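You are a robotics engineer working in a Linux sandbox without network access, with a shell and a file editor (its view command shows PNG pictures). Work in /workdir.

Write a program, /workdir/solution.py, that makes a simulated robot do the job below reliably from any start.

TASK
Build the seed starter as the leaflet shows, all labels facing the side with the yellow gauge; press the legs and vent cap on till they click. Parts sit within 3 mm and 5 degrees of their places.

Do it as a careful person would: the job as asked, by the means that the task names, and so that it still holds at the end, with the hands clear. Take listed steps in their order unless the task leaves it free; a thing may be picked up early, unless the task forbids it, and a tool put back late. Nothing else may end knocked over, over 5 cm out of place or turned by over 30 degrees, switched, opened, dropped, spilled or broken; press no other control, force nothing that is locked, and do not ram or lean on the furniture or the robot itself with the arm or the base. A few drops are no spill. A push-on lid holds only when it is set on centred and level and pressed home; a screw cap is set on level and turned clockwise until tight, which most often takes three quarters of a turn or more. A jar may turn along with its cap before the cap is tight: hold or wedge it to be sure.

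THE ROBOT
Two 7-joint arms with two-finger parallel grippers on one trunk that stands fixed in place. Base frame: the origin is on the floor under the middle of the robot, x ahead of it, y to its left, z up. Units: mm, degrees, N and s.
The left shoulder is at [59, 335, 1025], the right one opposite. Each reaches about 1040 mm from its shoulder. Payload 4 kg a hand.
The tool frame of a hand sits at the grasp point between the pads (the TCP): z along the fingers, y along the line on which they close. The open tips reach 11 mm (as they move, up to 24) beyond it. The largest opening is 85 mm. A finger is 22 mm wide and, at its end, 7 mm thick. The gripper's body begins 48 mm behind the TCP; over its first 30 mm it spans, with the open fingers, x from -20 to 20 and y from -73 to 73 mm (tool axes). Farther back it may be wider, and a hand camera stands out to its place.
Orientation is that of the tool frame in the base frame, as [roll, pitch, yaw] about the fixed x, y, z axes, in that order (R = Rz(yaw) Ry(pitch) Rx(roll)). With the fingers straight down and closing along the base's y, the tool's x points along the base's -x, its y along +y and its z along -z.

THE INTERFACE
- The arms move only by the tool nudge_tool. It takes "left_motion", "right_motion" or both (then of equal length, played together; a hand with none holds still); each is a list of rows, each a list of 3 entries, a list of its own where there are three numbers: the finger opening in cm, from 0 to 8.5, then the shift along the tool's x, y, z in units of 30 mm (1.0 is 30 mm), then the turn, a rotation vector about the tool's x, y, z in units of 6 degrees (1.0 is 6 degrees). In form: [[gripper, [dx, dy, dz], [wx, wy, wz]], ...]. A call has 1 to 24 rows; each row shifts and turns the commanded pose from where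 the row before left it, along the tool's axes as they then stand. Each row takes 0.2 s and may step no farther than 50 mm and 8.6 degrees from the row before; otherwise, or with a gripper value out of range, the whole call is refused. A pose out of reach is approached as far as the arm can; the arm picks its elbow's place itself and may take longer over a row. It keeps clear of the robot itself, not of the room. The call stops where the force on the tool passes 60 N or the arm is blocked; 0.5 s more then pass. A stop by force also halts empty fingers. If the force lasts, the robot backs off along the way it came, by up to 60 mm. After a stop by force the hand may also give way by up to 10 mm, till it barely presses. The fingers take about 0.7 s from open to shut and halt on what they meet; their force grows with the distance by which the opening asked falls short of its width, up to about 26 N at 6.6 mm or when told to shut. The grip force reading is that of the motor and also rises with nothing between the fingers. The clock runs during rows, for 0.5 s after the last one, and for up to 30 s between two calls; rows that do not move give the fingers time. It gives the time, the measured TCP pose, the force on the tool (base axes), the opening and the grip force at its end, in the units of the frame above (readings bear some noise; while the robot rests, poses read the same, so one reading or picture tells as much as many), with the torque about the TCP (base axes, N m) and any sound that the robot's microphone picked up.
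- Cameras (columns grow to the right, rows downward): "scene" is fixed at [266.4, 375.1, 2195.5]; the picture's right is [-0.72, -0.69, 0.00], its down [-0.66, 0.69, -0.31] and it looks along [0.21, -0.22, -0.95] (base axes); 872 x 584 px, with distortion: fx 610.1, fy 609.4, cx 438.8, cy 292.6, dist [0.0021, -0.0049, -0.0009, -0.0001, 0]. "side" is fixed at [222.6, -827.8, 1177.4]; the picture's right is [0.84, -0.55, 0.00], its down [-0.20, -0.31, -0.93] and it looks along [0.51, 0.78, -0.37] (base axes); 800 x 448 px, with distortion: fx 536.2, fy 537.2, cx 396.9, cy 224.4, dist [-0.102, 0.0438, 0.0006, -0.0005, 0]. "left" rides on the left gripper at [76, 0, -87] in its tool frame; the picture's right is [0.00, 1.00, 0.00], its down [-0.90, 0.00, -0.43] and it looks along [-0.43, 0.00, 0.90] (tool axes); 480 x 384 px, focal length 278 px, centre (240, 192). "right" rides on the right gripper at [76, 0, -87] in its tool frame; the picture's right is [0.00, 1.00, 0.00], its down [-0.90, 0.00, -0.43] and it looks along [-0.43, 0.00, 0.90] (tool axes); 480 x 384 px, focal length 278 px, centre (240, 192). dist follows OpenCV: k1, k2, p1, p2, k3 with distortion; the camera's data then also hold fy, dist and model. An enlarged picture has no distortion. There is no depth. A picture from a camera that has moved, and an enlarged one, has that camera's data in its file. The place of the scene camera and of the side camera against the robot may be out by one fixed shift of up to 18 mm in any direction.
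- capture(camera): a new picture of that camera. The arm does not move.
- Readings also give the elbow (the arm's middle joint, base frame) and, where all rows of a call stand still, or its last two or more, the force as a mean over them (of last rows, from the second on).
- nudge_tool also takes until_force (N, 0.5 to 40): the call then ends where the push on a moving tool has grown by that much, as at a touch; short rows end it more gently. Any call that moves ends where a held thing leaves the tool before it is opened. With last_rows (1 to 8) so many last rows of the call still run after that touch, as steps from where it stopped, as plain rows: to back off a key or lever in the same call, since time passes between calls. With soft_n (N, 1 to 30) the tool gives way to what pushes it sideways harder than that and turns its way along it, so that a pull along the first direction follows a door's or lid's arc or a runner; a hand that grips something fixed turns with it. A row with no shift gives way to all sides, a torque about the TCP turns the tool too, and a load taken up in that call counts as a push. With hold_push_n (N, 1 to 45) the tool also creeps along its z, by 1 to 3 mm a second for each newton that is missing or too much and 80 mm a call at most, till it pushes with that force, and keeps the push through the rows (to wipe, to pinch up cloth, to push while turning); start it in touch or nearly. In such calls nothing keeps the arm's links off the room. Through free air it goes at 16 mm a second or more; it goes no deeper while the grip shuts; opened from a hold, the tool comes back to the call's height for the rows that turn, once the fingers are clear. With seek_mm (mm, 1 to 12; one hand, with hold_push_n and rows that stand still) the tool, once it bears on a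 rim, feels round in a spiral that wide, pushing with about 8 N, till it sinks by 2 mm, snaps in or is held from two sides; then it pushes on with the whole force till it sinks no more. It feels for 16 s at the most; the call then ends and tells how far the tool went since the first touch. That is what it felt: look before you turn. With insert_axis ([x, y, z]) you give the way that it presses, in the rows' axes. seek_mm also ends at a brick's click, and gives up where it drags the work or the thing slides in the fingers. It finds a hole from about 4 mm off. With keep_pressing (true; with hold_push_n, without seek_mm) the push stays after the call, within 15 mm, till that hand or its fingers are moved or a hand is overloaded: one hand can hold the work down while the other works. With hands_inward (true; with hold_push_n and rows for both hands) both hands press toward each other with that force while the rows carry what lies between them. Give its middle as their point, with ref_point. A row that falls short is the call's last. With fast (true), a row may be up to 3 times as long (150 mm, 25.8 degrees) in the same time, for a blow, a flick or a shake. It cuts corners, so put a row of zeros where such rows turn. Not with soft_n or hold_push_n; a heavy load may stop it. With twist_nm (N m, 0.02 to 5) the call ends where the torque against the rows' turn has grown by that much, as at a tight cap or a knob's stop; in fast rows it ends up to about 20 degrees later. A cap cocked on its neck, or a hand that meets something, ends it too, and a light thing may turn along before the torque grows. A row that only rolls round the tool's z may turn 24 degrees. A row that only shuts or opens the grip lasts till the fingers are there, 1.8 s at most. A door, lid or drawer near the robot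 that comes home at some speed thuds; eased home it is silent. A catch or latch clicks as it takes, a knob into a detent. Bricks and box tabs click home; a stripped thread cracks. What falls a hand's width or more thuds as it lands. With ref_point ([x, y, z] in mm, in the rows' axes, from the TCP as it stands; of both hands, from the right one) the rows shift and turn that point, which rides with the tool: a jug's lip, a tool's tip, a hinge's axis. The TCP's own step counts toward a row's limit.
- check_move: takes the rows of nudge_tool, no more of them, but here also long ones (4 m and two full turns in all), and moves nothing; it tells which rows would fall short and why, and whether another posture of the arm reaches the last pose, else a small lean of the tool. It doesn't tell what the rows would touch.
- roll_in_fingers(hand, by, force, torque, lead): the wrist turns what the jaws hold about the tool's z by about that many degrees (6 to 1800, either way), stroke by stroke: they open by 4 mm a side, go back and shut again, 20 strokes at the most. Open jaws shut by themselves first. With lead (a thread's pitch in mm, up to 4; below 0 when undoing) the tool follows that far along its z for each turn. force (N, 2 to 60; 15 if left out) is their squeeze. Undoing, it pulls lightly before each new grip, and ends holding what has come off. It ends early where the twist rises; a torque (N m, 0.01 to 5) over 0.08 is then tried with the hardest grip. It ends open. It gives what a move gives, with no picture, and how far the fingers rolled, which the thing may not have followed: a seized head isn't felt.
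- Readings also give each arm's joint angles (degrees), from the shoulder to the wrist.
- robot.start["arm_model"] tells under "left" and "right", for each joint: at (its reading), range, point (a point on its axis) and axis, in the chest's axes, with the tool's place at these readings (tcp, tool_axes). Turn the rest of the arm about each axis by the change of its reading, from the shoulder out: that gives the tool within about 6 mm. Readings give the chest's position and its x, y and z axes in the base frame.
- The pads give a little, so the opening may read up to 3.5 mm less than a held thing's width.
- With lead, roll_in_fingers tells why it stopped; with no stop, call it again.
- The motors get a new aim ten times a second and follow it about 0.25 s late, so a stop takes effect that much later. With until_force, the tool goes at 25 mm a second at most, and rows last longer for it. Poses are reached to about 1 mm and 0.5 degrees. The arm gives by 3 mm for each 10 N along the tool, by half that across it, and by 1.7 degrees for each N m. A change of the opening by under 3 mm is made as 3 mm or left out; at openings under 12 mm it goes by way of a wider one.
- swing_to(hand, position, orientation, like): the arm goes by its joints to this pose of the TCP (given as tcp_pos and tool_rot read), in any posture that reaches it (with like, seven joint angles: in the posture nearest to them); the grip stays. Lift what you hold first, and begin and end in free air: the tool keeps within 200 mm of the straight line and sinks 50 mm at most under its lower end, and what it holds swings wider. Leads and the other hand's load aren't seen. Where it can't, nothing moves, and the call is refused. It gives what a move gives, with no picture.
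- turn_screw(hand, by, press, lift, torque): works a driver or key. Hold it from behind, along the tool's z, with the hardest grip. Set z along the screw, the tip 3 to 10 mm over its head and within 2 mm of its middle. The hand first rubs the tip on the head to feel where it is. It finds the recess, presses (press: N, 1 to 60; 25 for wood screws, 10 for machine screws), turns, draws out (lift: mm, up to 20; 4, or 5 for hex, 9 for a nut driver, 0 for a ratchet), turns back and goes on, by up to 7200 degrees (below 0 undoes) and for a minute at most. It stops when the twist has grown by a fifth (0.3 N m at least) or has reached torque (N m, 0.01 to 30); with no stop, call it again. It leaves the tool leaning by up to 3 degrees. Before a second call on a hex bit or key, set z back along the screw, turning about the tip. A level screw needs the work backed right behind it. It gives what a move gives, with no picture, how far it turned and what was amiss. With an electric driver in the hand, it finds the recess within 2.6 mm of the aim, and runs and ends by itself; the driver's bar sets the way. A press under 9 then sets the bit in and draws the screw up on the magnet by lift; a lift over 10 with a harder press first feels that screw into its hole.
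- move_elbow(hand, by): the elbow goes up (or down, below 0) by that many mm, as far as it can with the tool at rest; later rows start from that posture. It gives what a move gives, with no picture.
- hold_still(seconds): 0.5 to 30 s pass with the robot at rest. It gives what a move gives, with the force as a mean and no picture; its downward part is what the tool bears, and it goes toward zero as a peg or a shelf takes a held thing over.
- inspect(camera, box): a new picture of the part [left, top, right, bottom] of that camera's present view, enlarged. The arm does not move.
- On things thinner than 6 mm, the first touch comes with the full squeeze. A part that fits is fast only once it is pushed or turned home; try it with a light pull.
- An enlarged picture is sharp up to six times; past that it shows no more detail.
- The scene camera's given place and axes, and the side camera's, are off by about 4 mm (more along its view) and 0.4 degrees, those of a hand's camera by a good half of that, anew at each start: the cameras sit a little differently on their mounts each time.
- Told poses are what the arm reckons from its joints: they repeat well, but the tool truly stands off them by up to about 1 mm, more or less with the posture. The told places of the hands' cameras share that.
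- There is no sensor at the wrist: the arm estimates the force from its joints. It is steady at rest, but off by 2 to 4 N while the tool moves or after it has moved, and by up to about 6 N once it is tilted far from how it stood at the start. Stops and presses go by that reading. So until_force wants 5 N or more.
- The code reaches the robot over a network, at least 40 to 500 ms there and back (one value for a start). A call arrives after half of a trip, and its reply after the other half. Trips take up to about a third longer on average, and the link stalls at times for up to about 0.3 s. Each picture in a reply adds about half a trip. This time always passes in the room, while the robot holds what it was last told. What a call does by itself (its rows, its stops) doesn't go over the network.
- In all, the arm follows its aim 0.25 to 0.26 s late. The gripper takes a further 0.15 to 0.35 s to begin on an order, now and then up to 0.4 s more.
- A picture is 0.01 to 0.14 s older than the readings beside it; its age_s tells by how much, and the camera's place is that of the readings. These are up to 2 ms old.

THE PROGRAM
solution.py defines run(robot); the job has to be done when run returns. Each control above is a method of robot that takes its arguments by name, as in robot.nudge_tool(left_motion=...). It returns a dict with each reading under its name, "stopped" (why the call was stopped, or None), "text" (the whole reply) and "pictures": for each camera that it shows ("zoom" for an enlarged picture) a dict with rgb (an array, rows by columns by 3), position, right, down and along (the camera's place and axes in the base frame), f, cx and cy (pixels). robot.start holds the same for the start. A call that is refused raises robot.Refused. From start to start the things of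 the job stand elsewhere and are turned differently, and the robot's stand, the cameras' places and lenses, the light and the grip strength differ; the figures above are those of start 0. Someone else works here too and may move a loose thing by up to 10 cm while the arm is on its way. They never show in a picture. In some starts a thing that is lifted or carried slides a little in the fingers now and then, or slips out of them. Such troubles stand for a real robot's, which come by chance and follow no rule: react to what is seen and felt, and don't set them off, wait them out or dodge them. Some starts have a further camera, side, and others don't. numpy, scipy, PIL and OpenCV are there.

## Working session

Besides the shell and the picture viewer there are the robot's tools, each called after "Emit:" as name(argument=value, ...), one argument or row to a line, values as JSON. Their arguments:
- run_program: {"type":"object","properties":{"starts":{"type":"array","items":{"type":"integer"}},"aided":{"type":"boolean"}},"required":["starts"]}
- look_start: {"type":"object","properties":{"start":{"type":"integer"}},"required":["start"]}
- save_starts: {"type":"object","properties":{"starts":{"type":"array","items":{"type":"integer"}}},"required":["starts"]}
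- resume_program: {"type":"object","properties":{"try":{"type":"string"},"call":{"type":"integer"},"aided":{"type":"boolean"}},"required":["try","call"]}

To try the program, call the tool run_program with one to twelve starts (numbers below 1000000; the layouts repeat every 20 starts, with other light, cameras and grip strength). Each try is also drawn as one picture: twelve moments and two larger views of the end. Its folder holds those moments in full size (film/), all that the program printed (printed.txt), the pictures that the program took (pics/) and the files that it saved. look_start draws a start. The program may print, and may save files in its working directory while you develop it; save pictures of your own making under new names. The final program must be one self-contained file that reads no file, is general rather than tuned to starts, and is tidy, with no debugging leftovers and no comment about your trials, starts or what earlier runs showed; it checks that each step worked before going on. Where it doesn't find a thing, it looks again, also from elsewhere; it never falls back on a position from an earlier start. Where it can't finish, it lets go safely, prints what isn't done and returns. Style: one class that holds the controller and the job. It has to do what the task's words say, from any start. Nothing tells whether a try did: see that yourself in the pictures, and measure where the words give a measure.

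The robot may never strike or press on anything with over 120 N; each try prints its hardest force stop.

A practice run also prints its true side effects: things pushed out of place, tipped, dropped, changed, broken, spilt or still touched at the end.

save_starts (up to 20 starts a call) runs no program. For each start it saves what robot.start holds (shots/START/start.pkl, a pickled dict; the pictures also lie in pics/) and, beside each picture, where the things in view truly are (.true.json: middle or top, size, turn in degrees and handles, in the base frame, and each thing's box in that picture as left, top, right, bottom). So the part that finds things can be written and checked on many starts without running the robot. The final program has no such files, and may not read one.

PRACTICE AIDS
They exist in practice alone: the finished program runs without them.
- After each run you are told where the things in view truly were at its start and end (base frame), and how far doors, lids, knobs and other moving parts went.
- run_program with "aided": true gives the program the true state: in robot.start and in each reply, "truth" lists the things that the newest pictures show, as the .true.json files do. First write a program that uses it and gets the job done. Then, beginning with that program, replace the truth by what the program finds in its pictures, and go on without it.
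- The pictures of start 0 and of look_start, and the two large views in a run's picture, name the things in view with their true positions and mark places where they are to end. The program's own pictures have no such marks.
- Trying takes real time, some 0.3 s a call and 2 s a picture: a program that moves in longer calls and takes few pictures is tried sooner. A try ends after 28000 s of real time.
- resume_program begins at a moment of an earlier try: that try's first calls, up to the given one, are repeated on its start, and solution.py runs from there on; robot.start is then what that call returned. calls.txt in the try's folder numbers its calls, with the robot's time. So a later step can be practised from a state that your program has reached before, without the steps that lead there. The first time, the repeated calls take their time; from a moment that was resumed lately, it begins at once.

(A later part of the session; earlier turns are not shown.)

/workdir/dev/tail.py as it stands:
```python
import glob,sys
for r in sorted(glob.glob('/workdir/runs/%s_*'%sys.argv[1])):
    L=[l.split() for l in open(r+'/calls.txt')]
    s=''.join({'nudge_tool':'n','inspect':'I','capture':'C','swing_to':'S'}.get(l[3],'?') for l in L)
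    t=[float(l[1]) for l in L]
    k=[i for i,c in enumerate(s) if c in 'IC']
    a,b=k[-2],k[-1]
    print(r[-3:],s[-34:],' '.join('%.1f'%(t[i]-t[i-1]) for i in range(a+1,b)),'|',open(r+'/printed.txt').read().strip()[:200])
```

```bash
cd /workdir && python dev/tail.py 055 2>&1 | cut -c1-260; tail -75 runs/055_start142/calls.txt | cut -c1-200
```

```text
136 InnnnnnnnnInInnnnnnnICnnnnnnnnnInS 1.6 5.3 1.0 1.1 1.0 0.8 1.7 1.1 1.4 | 
137 nnnnnnnnnInnInnnnnnnICnnnnnnnnnInS 1.6 5.6 1.1 1.2 1.0 1.8 1.2 1.0 2.0 | 
138 nnnnnnnnnInnInnnnnnnIInnnnnnnnnInS 1.6 5.4 1.0 1.0 1.0 0.7 1.2 0.9 1.4 | 
139 nnnnnnnnnInInnnnnnnIInnnnnnnnnnInS 1.9 5.4 1.1 1.0 1.0 0.8 1.6 1.0 0.8 1.6 | 
140 nnnnnnnnInInnnnnnnnnIInnnnnnnnnInS 1.9 6.0 1.2 1.4 1.2 1.0 1.5 1.2 2.0 | 
141 nnnnInSnnnInnnnnnnnICnnnnnnnnnnInS 1.2 0.9 5.7 1.0 1.0 1.0 0.8 1.0 1.1 1.4 | 
142 nInSCIIIInnnCnInInInInSCIIIInnCnnS 8.2 1.1 | Failed in finding the dome at its place. Not in place: dome, cap.
143 nnnnnnInnInnnnnnnnIInnnnnnnnnnnInS 2.3 0.9 5.4 1.0 1.1 1.0 0.8 1.7 1.0 1.6 2.0 | 
144 InnnnnnnnnInInnnnnnnICnnnnnnnnnInS 1.6 5.6 1.0 1.1 1.0 0.9 1.3 1.0 1.5 | 
145 nnnnnnnnnInnInnnnnnnIInnnnnnnnnInS 2.2 5.9 1.4 1.4 1.3 1.2 1.6 1.4 1.8 | 
146 nnnnnnnnInnInnnnnnnnIInnnnnnnnnInS 2.0 5.6 1.2 1.2 1.0 1.7 1.2 1.2 1.6 | 
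147 nnnnnnnnnCnInnnnnnnnICnnnnnnnnnInS 1.3 5.7 1.0 0.9 1.0 0.8 1.2 1.0 1.4 | 
624 1331.7 s inspect
625 1335.0 s nudge_tool
626 1335.3 s inspect
627 1340.3 s nudge_tool
628 1340.5 s inspect
629 1352.9 s nudge_tool
630 1364.7 s swing_to
631 1364.8 s capture
632 1365.1 s inspect
633 1365.4 s inspect
634 1365.8 s inspect
635 1366.0 s inspect
636 1373.9 s nudge_tool
637 1375.1 s nudge_tool
638 1375.9 s nudge_tool
639 1376.2 s capture
640 1379.7 s nudge_tool
641 1379.8 s inspect
642 1381.2 s nudge_tool
643 1381.4 s inspect
644 1384.8 s nudge_tool
645 1385.0 s inspect
646 1390.0 s nudge_tool
647 1390.3 s inspect
648 1400.6 s nudge_tool
649 1409.3 s swing_to
650 1409.5 s capture
651 1409.8 s inspect
652 1410.1 s inspect
653 1410.4 s inspect
654 1410.7 s inspect
655 1418.4 s nudge_tool
656 1419.5 s nudge_tool
657 1420.4 s nudge_tool
658 1420.6 s capture
659 1424.1 s nudge_tool
660 1424.2 s inspect
661 1425.7 s nudge_tool
662 1425.8 s inspect
663 1429.2 s nudge_tool
664 1429.4 s inspect
665 1434.5 s nudge_tool
666 1434.7 s inspect
667 1446.4 s nudge_tool
668 1455.8 s swing_to
669 1455.9 s capture
670 1456.2 s inspect
671 1456.6 s inspect
672 1457.0 s inspect
673 1457.3 s inspect
674 1465.3 s nudge_tool
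675 1466.4 s nudge_tool
676 1467.3 s nudge_tool
677 1467.5 s capture
678 1471.0 s nudge_tool
679 1471.2 s inspect
680 1472.6 s nudge_tool
681 1472.8 s inspect
682 1476.2 s nudge_tool
683 1476.3 s inspect
684 1481.4 s nudge_tool
685 1481.5 s inspect
686 1494.0 s nudge_tool
687 1503.7 s swing_to
688 1503.9 s capture
689 1504.2 s inspect
690 1504.5 s inspect
691 1504.8 s inspect
692 1505.0 s inspect
693 1513.2 s nudge_tool
694 1514.3 s nudge_tool
695 1514.5 s capture
696 1515.6 s nudge_tool
697 1516.7 s nudge_tool
698 1520.0 s swing_to
```

View /workdir/runs/055_start142/film.png

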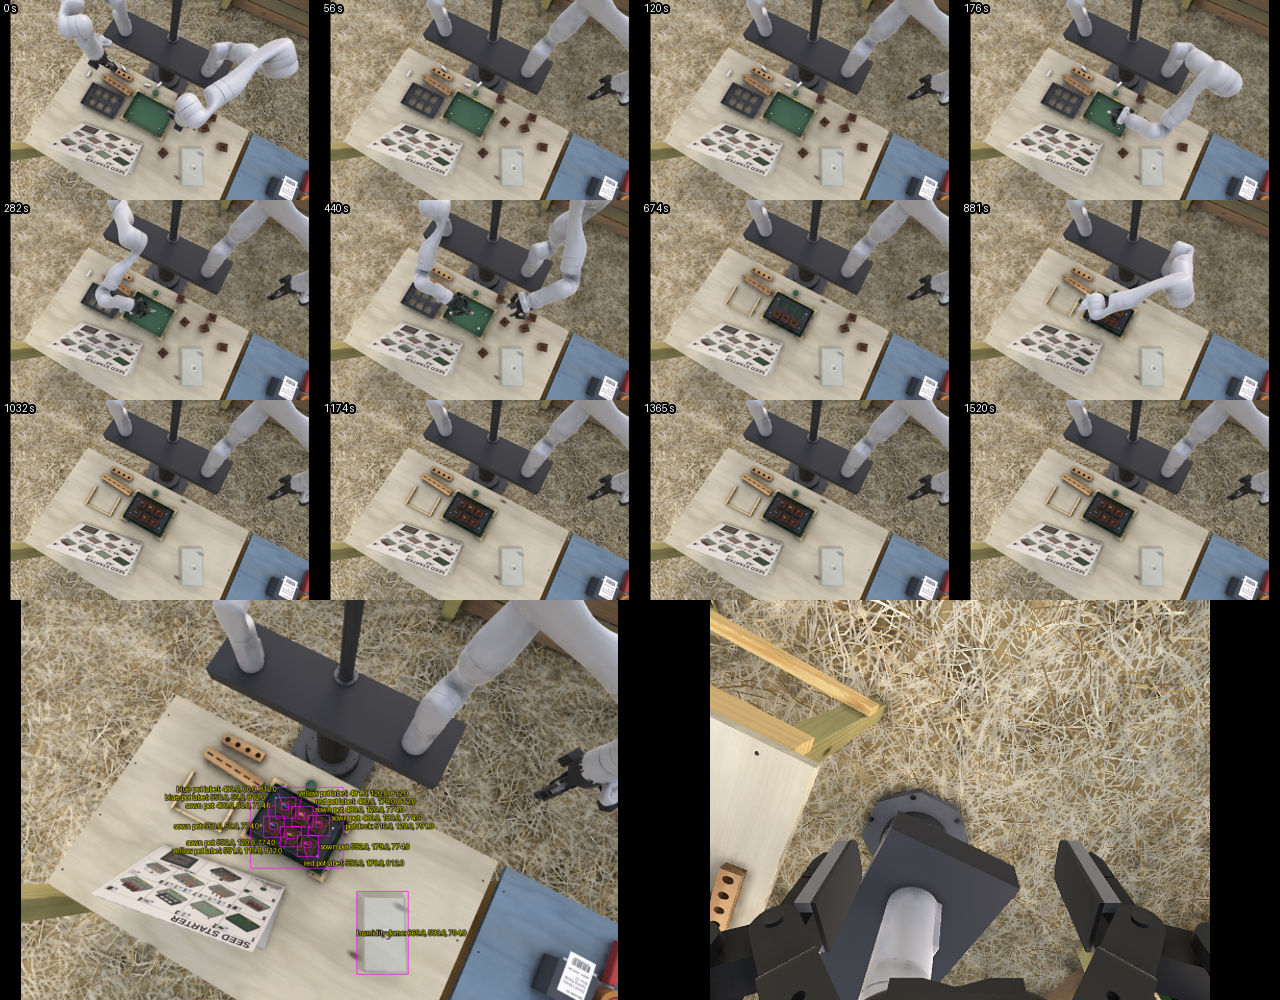

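```bash
cd /workdir && sed -n 420,900p solution.py
```

```text
    On a `flat` thing they go on down from there till they touch what it lies on.  With no width
    the shut finger tips bear on the point itself.
    """
    side = np.sign(lean) or 1
    back = side * (3 if lean and not width else 11 * max(1 - abs(lean) / 45, 0))
    corner = carried(upright(point, heading), (-back, 0, 0))
    tool = tool_pose(corner, heading, lean) @ pose_at((side * 11, 0, -tip_reach(width)))
    return Record(tool=frame @ tool, width=width, lean=lean, flat=flat,
                  pivot=frame @ upright(np.add(point, (0, 0, 0 if flat else 8)), heading),
                  cost=cost + (lean / (40 if lean > 0 else 20)) ** 2)


class SeedStarterBuilder:
    """The controller of both arms and the job that they do."""

    def __init__(self, robot):
        self.robot = robot
        self.readings = robot.start
        self.clicked = False
        self.table = TABLE_GUESS
        self.camera_error = {camera: np.eye(4) for camera in ("scene", *HANDS)}
        self.shoulder = {hand: np.add(robot.start["chest position"],
                                      robot.start["arm_model"][hand]["point"][0]) * (1, 1, 0)
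                         + (0, 0, robot.start["chest position"][2]) for hand in HANDS}
        self.offset = {}
        self.lens = {hand: self.unpack(robot.start["pictures"][hand], hand) for hand in HANDS}
        self.aim = {hand: self.tool(hand) for hand in HANDS}
        self.grip = dict.fromkeys(HANDS, 85.0)
        self.load = dict.fromkeys(HANDS)
        self.parked = dict.fromkeys(HANDS, False)
        self.tray = None
        self.things = []
        self.shunned = []
        self.tried = []
        self.trail = {}
        self.white = {}
        self.steps = []
        self.chance = np.random.default_rng(0)

    @staticmethod
    def require(success, what):
        if not success:
            raise RuntimeError(what)

    # ------------------------------------------------------------------------------- the arms

    def command(self, control, **arguments):
        self.readings = getattr(self.robot, control)(**arguments)
        self.clicked |= "snap" in str(self.readings.get("heard"))
        return not self.readings["stopped"]

    def tool(self, hand):
        """The measured pose of a hand."""
        pose = pose_at(self.readings[hand + "_tcp_pos"])
        pose[:3, :3] = Rotation.from_euler("xyz", self.readings[hand + "_tool_rot"],
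                                           degrees=True).as_matrix()
        return pose

    def opening(self, hand):
        return float(np.clip(self.readings[hand + "_grip_width"], 0, 85))

    def force(self, hand):
        return np.array(self.readings[hand + "_ft_force"], float)

    def tangled(self, hand):
        """Whether an arm's wrist has turned over, so that it lacks its usual range."""
        roll, bend = self.readings[hand + "_joint angles"][4:6]
        return abs(roll) > 110 or bend < 0

    def follow(self, hand, poses, **options):
        """Sends a hand through poses, one a row; False if it was stopped."""
        for first in range(0, len(poses), 24):
            rows = []
            for pose in poses[first:first + 24]:
                step = inverse(self.aim[hand]) @ pose
                rows.append([self.grip[hand] / 10, (step[:3, 3] / 30).tolist(),
                             (turn_of(step) / 6).tolist()])
                self.aim[hand] = pose
            self.parked[hand] = False
            if not self.command("nudge_tool", **{hand + "_motion": rows}, **options):
                self.aim[hand] = self.tool(hand)
                return False
        return True

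    def set_grip(self, hand, opening):
        self.grip[hand] = min(opening, 85.0)
        self.follow(hand, [self.aim[hand]])

    def open_wide(self, hand):
        if self.opening(hand) < 80:
            self.set_grip(hand, 85)

    def wrist(self, hand, tool):
        """From the shoulder to the wrist."""
        return tool[..., :3, 3] - HAND_LENGTH * tool[..., :3, 2] - self.shoulder[hand]

    def heading(self, hand, tool):
        """The camera's side, counted on from the arm's own direction as the wrist turns it."""
        arm = azimuth(self.wrist(hand, tool))
        return arm + wrapped(azimuth(tool[..., :3, 1]) + 90 - arm)

    def within_reach(self, hand, tool):
        """The pose, drawn level towards the shoulder as far as the arm needs."""
        wrist = self.wrist(hand, tool)
        level = np.hypot(*wrist[:2])
        most = np.sqrt(max(LONGEST_SPAN ** 2 - wrist[2] ** 2, 1))
        return shifted(tool, np.r_[wrist[:2], 0] * min(most / level - 1, 0))

    def way(self, hand, start, end, pace=42.0):
        """Poses from start to end, easing in and out and turning the way the wrist allows."""
        headings = [self.heading(hand, pose) for pose in (start, end)]
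        first, last = (upright((0, 0, 0), -heading) @ pose
                       for heading, pose in zip(headings, (start, end)))
        swing = turn_of(inverse(first) @ last)
        turn = abs(headings[1] - headings[0]) + np.linalg.norm(swing)
        length = np.linalg.norm(end[:3, 3] - start[:3, 3])
        if length < 0.01 and turn < 0.01:
            return []
        count = int(np.ceil(1.5 * max((length + 1.5 * turn) / pace, turn / 8)))
        poses = []
        for share in np.arange(1, count + 1) / count:
            share = share * share * (3 - 2 * share)
            pose = (upright((0, 0, 0), headings[0] + share * (headings[1] - headings[0]))
                    @ first @ pose_at(turn=share * swing))
            pose[:3, 3] = start[:3, 3] + share * (end[:3, 3] - start[:3, 3])
            poses.append(self.within_reach(hand, pose))
        return poses

    def glide(self, hand, *stations, lead=(), pace=42.0):
        """Moves through free air by straight stretches and makes up for what the arm lags."""
        poses, last = list(lead), [self.aim[hand], *lead][-1]
        for station in stations:
            station = self.within_reach(hand, station)
            poses += self.way(hand, last, station, pace)
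            last = station
        if not self.follow(hand, poses):
            return False
        for _ in range(2):
            miss = inverse(self.tool(hand)) @ last
            if np.linalg.norm(miss[:3, 3]) < 1.5 and np.linalg.norm(turn_of(miss)) < 0.8:
                return True
            self.aim[hand] = self.tool(hand)
            if not self.follow(hand, self.way(hand, self.aim[hand], last, pace)):
                return False
        return np.linalg.norm(self.tool(hand)[:3, 3] - last[:3, 3]) < 4

    def bulk(self, hand):
        """Points on a hand and its load, in the tool's frame."""
        load = self.load[hand]
        if not load:
            return np.vstack(hand_points(round(self.grip[hand])))
        return np.vstack([*hand_points(round(load.width)),
                          carried(load.hold, SHAPES[load.thing.kind].skin)])

    def lowest(self, hand, tool):
        return carried(tool, self.bulk(hand))[:, 2].min()

    def relief(self):
        """Heights over the bench in cells, with the leaflet and all things somewhat widened."""
        heights = np.full((GRID, GRID), self.table + 12, np.float32)
        boxes = [corners for thing in self.standing()
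                 for corners in carried(thing.pose, SHAPES[thing.kind].corners)]
        for corners in sorted(boxes, key=lambda corners: corners[:, 2].max()):
            cv2.fillConvexPoly(heights, cv2.convexHull(cells(corners)),
                               max(float(corners[:, 2].max()), self.table + 12))
        (left, near), (_, far) = cells(self.tray.pose[:3, 3] + [(150, -240, 0), (0, 240, 0)])
        slope = self.table + np.minimum(1.2 * CELL * np.arange(GRID - left), 230)
        heights[near:far, left:] = np.maximum(heights[near:far, left:], slope)
        return cv2.dilate(heights, cv2.getStructuringElement(cv2.MORPH_ELLIPSE, (9, 9)))

    def headroom(self, hand, tools):
        """For each pose, the least height of the tool at which hand and load pass over all."""
        relief, bulk = self.relief(), self.bulk(hand)
        points = [carried(tool, bulk) for tool in tools]
        return np.array([tool[2, 3] + 15 + (relief[tuple(cells(each).T[::-1])] - each[:, 2]).max()
                         for tool, each in zip(tools, points)])

    def summit(self):
        """The top of the highest thing on the table, the dome's at the least."""
        return max([self.table + CHIMNEY_TOP] + [
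            carried(thing.pose, SHAPES[thing.kind].points)[:, 2].max()
            for thing in self.standing()])

    def above_all(self, hand, tool):
        """The pose, raised till the hand and its load clear the highest thing on the table."""
        return raised(tool, max(self.summit() + 22 - self.lowest(hand, tool), 0))

    def aloft(self, hand, tool):
        """The pose at travelling height; a load goes no higher than it has to."""
        if not self.load[hand]:
            return self.above_all(hand, tool)
        return raised(tool, max(self.headroom(hand, [tool])[0] - tool[2, 3], 0))

    def carry(self, hand, goal):
        """Takes the load to a goal by the lowest of a few bows, away from the table's edge."""
        start = self.aim[hand]
        line = [start] + self.way(hand, start, goal, 30)
        run = (goal - start)[:3, 3] * (1, 1, 0)
        share = np.linspace(0, 1, len(line))
        share = share * share * (3 - 2 * share)
        apart = abs(np.subtract.outer(*[np.arange(len(line))] * 2))
        bows = []
        for bend in (0, -0.5, 0.5, -1, 1):
            poses = [shifted(pose, bend * each * (1 - each) * np.cross(run, (0, 0, 1)))
                     for pose, each in zip(line, share)]
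            needs = self.headroom(hand, poses)
            needs[[0, -1]] = np.maximum(needs[[0, -1]], (start[2, 3], goal[2, 3]))
            levels = (needs - 16 * np.maximum(apart - 1, 0)).max(1)
            poses = [self.within_reach(hand, raised(pose, level - pose[2, 3]))
                     for pose, level in zip(poses, levels)]
            brink = np.maximum(self.tray.pose[0, 3] - 110 - np.array(poses)[:, 0, 3], 0)
            strain = np.minimum(self.strain(hand, np.array(poses)), 30)
            bows.append((np.mean(levels + brink / 2 + strain) + 4 * abs(bend), len(bows), poses))
        poses = min(bows)[2]
        return self.glide(hand, goal, lead=self.way(hand, start, poses[0], 30) + poses[1:], pace=30)

    def travel(self, hand, goal):
        """Goes up, over and down, passing in front of the leaflet behind the tray."""
        if self.tangled(hand):
            self.park(hand)
        ends = [self.above_all(hand, self.aim[hand]), self.above_all(hand, goal)]
        level = max(ends[0][2, 3], ends[1][2, 3])
        detour = []
        if self.tray and abs(ends[0][1, 3] - ends[1][1, 3]) > 120:
            back = self.tray.pose[0, 3] + 80
            detour = [shifted(end, (back - end[0, 3], 0, 0)) for end in ends if end[0, 3] > back]
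        if np.linalg.norm(turn_of(inverse(ends[0]) @ ends[1])) > 20 and not self.parked[hand]:
            ends, detour = ([raised(each, level - each[2, 3]) for each in poses]
                            for poses in (ends, detour))
        return self.glide(hand, ends[0], *detour, ends[1], goal)

    def feel_down(self, hand, goal, step=1.5, up=UP):
        """Goes down to a goal in short steps till something is touched; returns the way left."""
        self.aim[hand] = self.tool(hand)
        height = (self.aim[hand] - goal)[:3, 3] @ up
        heights = np.linspace(height, 0, max(int(np.ceil(height / step)), 1) + 1)
        self.follow(hand, [shifted(goal, each * up) for each in heights[1:]], until_force=6.0)
        return (self.tool(hand) - goal)[:3, 3] @ up

    def park(self, hand):
        """Takes an arm aside, out of the other's way and the scene camera's view."""
        if self.parked[hand]:
            return
        side = HANDS[hand]
        self.glide(hand, raised(self.aloft(hand, self.aim[hand]), 50))
        goal = tool_pose(self.shoulder[hand] + (90, side * 330, 25), side * 60)
        angles = Rotation.from_matrix(goal[:3, :3]).as_euler("xyz", degrees=True)
        try:
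            self.command("swing_to", hand=hand, position=goal[:3, 3].tolist(),
                         orientation=angles.tolist(), like=[-75, 10, 0, 100, 0, 70, 0])
            self.aim[hand] = self.tool(hand)
        except self.robot.Refused:
            self.glide(hand, goal)
        self.parked[hand] = True

    def give_way(self, hand):
        """Parks the other arm."""
        self.park(other_hand(hand))

    # ------------------------------------------------------------------------------- pictures

    def unpack(self, shot, camera):
        """A picture with its camera's pose as corrected by the calibration."""
        told = np.eye(4)
        told[:3] = np.c_[shot["right"], shot["down"], shot["along"], shot["position"]]
        picture = Record(rgb=cv2.GaussianBlur(np.asarray(shot["rgb"], np.float32), (0, 0), 0.6),
                         focal=np.array([shot["f"], shot.get("fy", shot["f"])]),
                         centre=np.array([shot["cx"], shot["cy"]]) - 0.5,
                         camera=camera, told=told, screens=[])
        if camera in HANDS:
            # The readings and the pictures tell a hand's place with a steady offset between them.
            offset = (told @ inverse(CAMERA_MOUNT) - self.tool(camera))[:3, 3]
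            self.offset[camera] = 0.7 * self.offset.get(camera, offset) + 0.3 * offset
            told[:3, 3] -= self.offset[camera]
            picture.pose = told @ self.camera_error[camera]
            picture.screens = hand_screens(told @ inverse(CAMERA_MOUNT), self.opening(camera))
        else:
            picture.pose = self.camera_error[camera] @ told
        return picture

    def capture(self, camera):
        return self.unpack(self.robot.capture(camera=camera)["pictures"][camera], camera)

    def enlarge(self, camera, low, high):
        reply = self.robot.inspect(camera=camera, box=[int(round(v)) for v in (*low, *high)])
        return self.unpack(reply["pictures"]["zoom"], camera)

    def close_up(self, hand, points, margin=6.0):
        """The hand camera's picture, enlarged to the part that shows the points."""
        view = self.view_from(hand, self.tool(hand), self.opening(hand))
        pixels, depth = self.project(view, points)
        size = np.array(view.rgb.shape[1::-1])
        pad = margin * view.focal[0] / np.median(depth)
        low, high = np.clip([pixels.min(0) - pad, pixels.max(0) + pad], 0, size)
        half = size / 2 * np.clip(((high - low) / size).max(), 1 / 6, 1)
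        if half[0] > 0.45 * size[0]:
            return self.capture(hand)
        middle = np.clip((low + high) / 2, half, size - half)
        return self.enlarge(hand, middle - half, middle + half)

    def view_from(self, hand, tool, opening):
        """The geometry of the picture that a hand would take at a pose."""
        view = Record(**vars(self.lens[hand]))
        view.pose = tool @ CAMERA_MOUNT @ self.camera_error[hand]
        view.screens = hand_screens(tool, opening)
        return view

    @staticmethod
    def project(picture, points):
        seen = (points - picture.pose[:3, 3]) @ picture.pose[:3, :3]
        depth = np.maximum(seen[..., 2], 1.0)
        return seen[..., :2] / depth[..., None] * picture.focal + picture.centre, depth

    @staticmethod
    def sample(picture, pixels):
        pixels = pixels.astype(np.float32)
        return cv2.remap(picture.rgb, pixels[..., 0], pixels[..., 1], cv2.INTER_LINEAR,
                         borderMode=cv2.BORDER_REPLICATE)

    def in_sight(self, picture, points, screens=()):
        """Which points lie in the picture and behind none of the screens' boxes."""
        pixels, _ = self.project(picture, points)
        seen = ((pixels > 3) & (pixels < np.array(picture.rgb.shape[1::-1]) - 4)).all(-1)
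        for pose, boxes in list(screens) + picture.screens:
            local = inverse(pose)
            eye = carried(local, picture.pose[:3, 3])
            seen &= crossing(boxes + np.repeat((-0.8, 0.8), 3), eye,
                             carried(local, points) - eye) > 1
        return seen

    # -------------------------------------------------------------- fitting models to edges

    def outline(self, picture, kind, pose, screens=()):
        """Visible points of a thing's outlines (own frame), their normals and their pieces."""
        edges = SHAPES[kind].edges
        pixels = [self.project(picture, carried(pose, piece.points))[0] for piece in edges]
        corners = [cv2.convexHull(each.astype(np.float32), returnPoints=False)[:, 0]
                   for each in pixels]
        eye = carried(inverse(pose), picture.pose[:3, 3])
        sides = []
        for each, index in zip(pixels, corners):
            run = each[np.roll(index, -1)] - each[index]
            length = np.linalg.norm(run, axis=1) + 1e-9
            sides.append((each[index], np.c_[run[:, 1], -run[:, 0]] / length[:, None], length))
        points, normals, pieces = [np.zeros((0, 3))], [np.zeros((0, 2))], [np.zeros(0, int)]
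        for number, (piece, index) in enumerate(zip(edges, corners)):
            aloft = eye - piece.points[-1]
            if piece.facing and aloft[2] < 0.5 * np.linalg.norm(aloft):
                continue
            _, normal, length = sides[number]
            way = np.r_[0, np.cumsum(length)]
            stops = np.arange(1.0, way[-1], np.clip(way[-1] / 160, 2, 12))
            side = np.searchsorted(way, stops) - 1
            share = ((stops - way[side]) / length[side])[:, None]
            point = ((1 - share) * piece.points[index][side]
                     + share * piece.points[np.roll(index, -1)][side])
            pixel = self.project(picture, carried(pose, point))[0]
            keep = np.ones(len(point), bool)
            for other in (*piece.within, *piece.beyond):
                start, outward, _ = sides[other]
                inside = (((pixel[:, None] - start) * outward).sum(-1) < 0).all(1)
                keep &= inside == (other in piece.within)
            points.append(point[keep])
            normals.append(normal[side][keep])
            pieces.append(np.full(keep.sum(), number))
        points, normals, pieces = np.vstack(points), np.vstack(normals), np.concatenate(pieces)
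        seen = self.in_sight(picture, carried(pose, points), screens)
        return points[seen], normals[seen], pieces[seen]

    def profiles(self, picture, kind, pose, pivot, screens, reach):
        """Colours and edge strengths across the outline, and how it moves with the pose."""
        points, normals, pieces = self.outline(picture, kind, pose, screens)
        if len(points) < 4:
            return None
        world = carried(pose, points)
        pixels, depth = self.project(picture, world)
        scale = picture.focal[0] / np.median(depth)
        half = int(np.ceil(reach * scale)) + 7
        across = np.arange(-half, half + 1.0)
        line = pixels[:, None] + normals[:, None] * across[:, None]
        along = np.c_[-normals[:, 1], normals[:, 0]][:, None]
        colours = np.mean([self.sample(picture, line + along * k) for k in (-2, -1, 0, 1, 2)], 0)
        logs = np.log(colours + 8)
        drop = np.zeros_like(logs)
        drop[:, 2:-2] = (logs[:, :-4] + logs[:, 1:-3] - logs[:, 3:-1] - logs[:, 4:]) / 2
        strength = np.zeros(drop.shape[:2])
        for number in np.unique(pieces):
            tints = SHAPES[kind].edges[number].tints
            strength[pieces == number] = (drop[pieces == number] @ tints).max(-1)
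        local = carried(inverse(pivot), world)
        slopes = np.stack([
            ((self.project(picture, carried(pivot @ pose_at(step[:3], step[3:]), local))[0]
              - pixels) * normals).sum(1) for step in np.eye(6) * 0.01], 1) / 0.01
        return Record(colours=colours, strength=np.maximum(strength, 0), slopes=slopes,
                      half=half, scale=scale)

    @staticmethod
    def edge_places(cut, window):
        """Offsets of the edges next to the outline, where inner and outer colour mix evenly."""
        across = np.arange(-cut.half, cut.half + 1)
        rows = np.arange(len(cut.strength))
        nearness = np.exp(-0.5 * (across / window) ** 2) * (abs(across) <= cut.half - 4)
        peak = (np.sqrt(cut.strength) * nearness).argmax(1)
        peak = np.clip(peak, 4, 2 * cut.half - 4)
        patch = cut.colours[rows[:, None], peak[:, None] + np.arange(-3, 4)]
        change = patch[:, 0] - patch[:, -1]
        steps = np.maximum((-np.diff(patch, axis=1) * change[:, None]).sum(-1), 0) ** 2 + 1e-6
        offsets = across[peak] + steps @ np.arange(-2.5, 3) / steps.sum(1)
        return offsets, np.clip(cut.strength[rows, peak], 0, 1)

    def fit(self, pictures, kind, guess, spread, pivot=None, screens=()):
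        """The pose of a thing from its outlines, with the share of them that really show.

        `spread` tells how far the guess may be out: three shifts and three turns about the
        axes of `pivot`, which are by default the base's, through the thing's middle.
        """
        spread = np.array(spread, float)
        if pivot is None:
            pivot = upright(carried(guess, (0, 0, SHAPES[kind].height / 2)))
        hold = inverse(pivot) @ guess
        size = np.linalg.norm(carried(hold, SHAPES[kind].points), axis=1).max()
        reach = 2 * np.hypot(spread[:3].max(), size * np.radians(spread[3:].max()))
        draws = np.random.default_rng(0).normal(size=(1500, 6))
        change, score = np.zeros(6), 0.0
        for stage, share in enumerate((1, 0.5, 0.2, 0.1, 0.05, 0, 0, 0)):
            here = pivot @ pose_at(change[:3], change[3:])
            cuts = [self.profiles(picture, kind, here @ hold, here, screens,
                                  max(reach * share, 1.5)) for picture in pictures]
            cuts = [cut for cut in cuts if cut]
            if not cuts:
                return guess, 0.0
            if stage < 3:
                trials = np.vstack([np.zeros(6), draws * spread * share])
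                merit = sum(self.support(cut, trials, reach * share / 12) for cut in cuts)
                merit = merit / len(cuts) - 0.008 * (((change + trials) / spread) ** 2).sum(1)
                change = change + trials[merit.argmax()]
                continue
            found = [self.edge_places(cut, max(reach * share, 0.5) * cut.scale + 1.5)
                     for cut in cuts]
            offsets, weights = (np.concatenate(each) for each in zip(*found))
            slopes = np.vstack([cut.slopes for cut in cuts])
            noise = np.concatenate([np.full(len(cut.slopes), 0.4 + 0.08 * cut.scale)
                                    for cut in cuts])
            step = np.zeros(6)
            for slack in (4, 2, 1, 1):
                miss = (offsets - slopes @ step) / noise
                trust = 0.25 * weights ** 2 / (1 + (miss / slack) ** 2) / noise ** 2
                step = np.linalg.solve(slopes.T * trust @ slopes + np.diag(spread ** -2.0),
                                       slopes.T * trust @ offsets - change / spread ** 2)
            change = change + step
            score = ((weights > 0.3) & (abs(miss) < 2.5)).sum() / max(len(miss), 25)
        return pivot @ pose_at(change[:3], change[3:]) @ hold, float(score)

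    @staticmethod
    def support(cut, trials, blur):
        """Mean edge strength under the outline for each trial change of the pose."""
        width = 2 * int(blur * cut.scale) + 1
        strength = cv2.dilate(np.tanh(cut.strength).astype(np.float32), np.ones((1, width)))
        strength = cv2.blur(strength, (width, 1))
        index = np.clip(np.rint(cut.slopes @ trials.T).astype(int) + cut.half, 0, 2 * cut.half)
        return np.take_along_axis(strength, index, 1).mean(0)

    # --------------------------------------------------------------------- finding loose things

    def top_view(self, pictures, area, height):
        """The pictures laid out on a level plane, at 2 mm a cell; NaN where none shows it."""
        grid = np.stack(np.meshgrid(np.arange(area[0], area[2], 2.0),
                                    np.arange(area[1], area[3], 2.0), [height]), -1)[:, :, 0]
        colours = np.full(grid.shape, np.nan, np.float32)
        for picture in pictures:
            pixels, depth = self.project(picture, grid)
            seen = ((pixels > 1) & (pixels < np.array(picture.rgb.shape[1::-1]) - 2)).all(-1)
            blur = picture.focal[0] / np.median(depth) * 0.8
            smooth = Record(rgb=cv2.GaussianBlur(picture.rgb, (0, 0), blur))
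            colours[seen] = self.sample(smooth, pixels)[seen]
        return np.log(colours + 8)

    @staticmethod
    def table_colour(logs):
        """The commonest light colour of a top view."""
```

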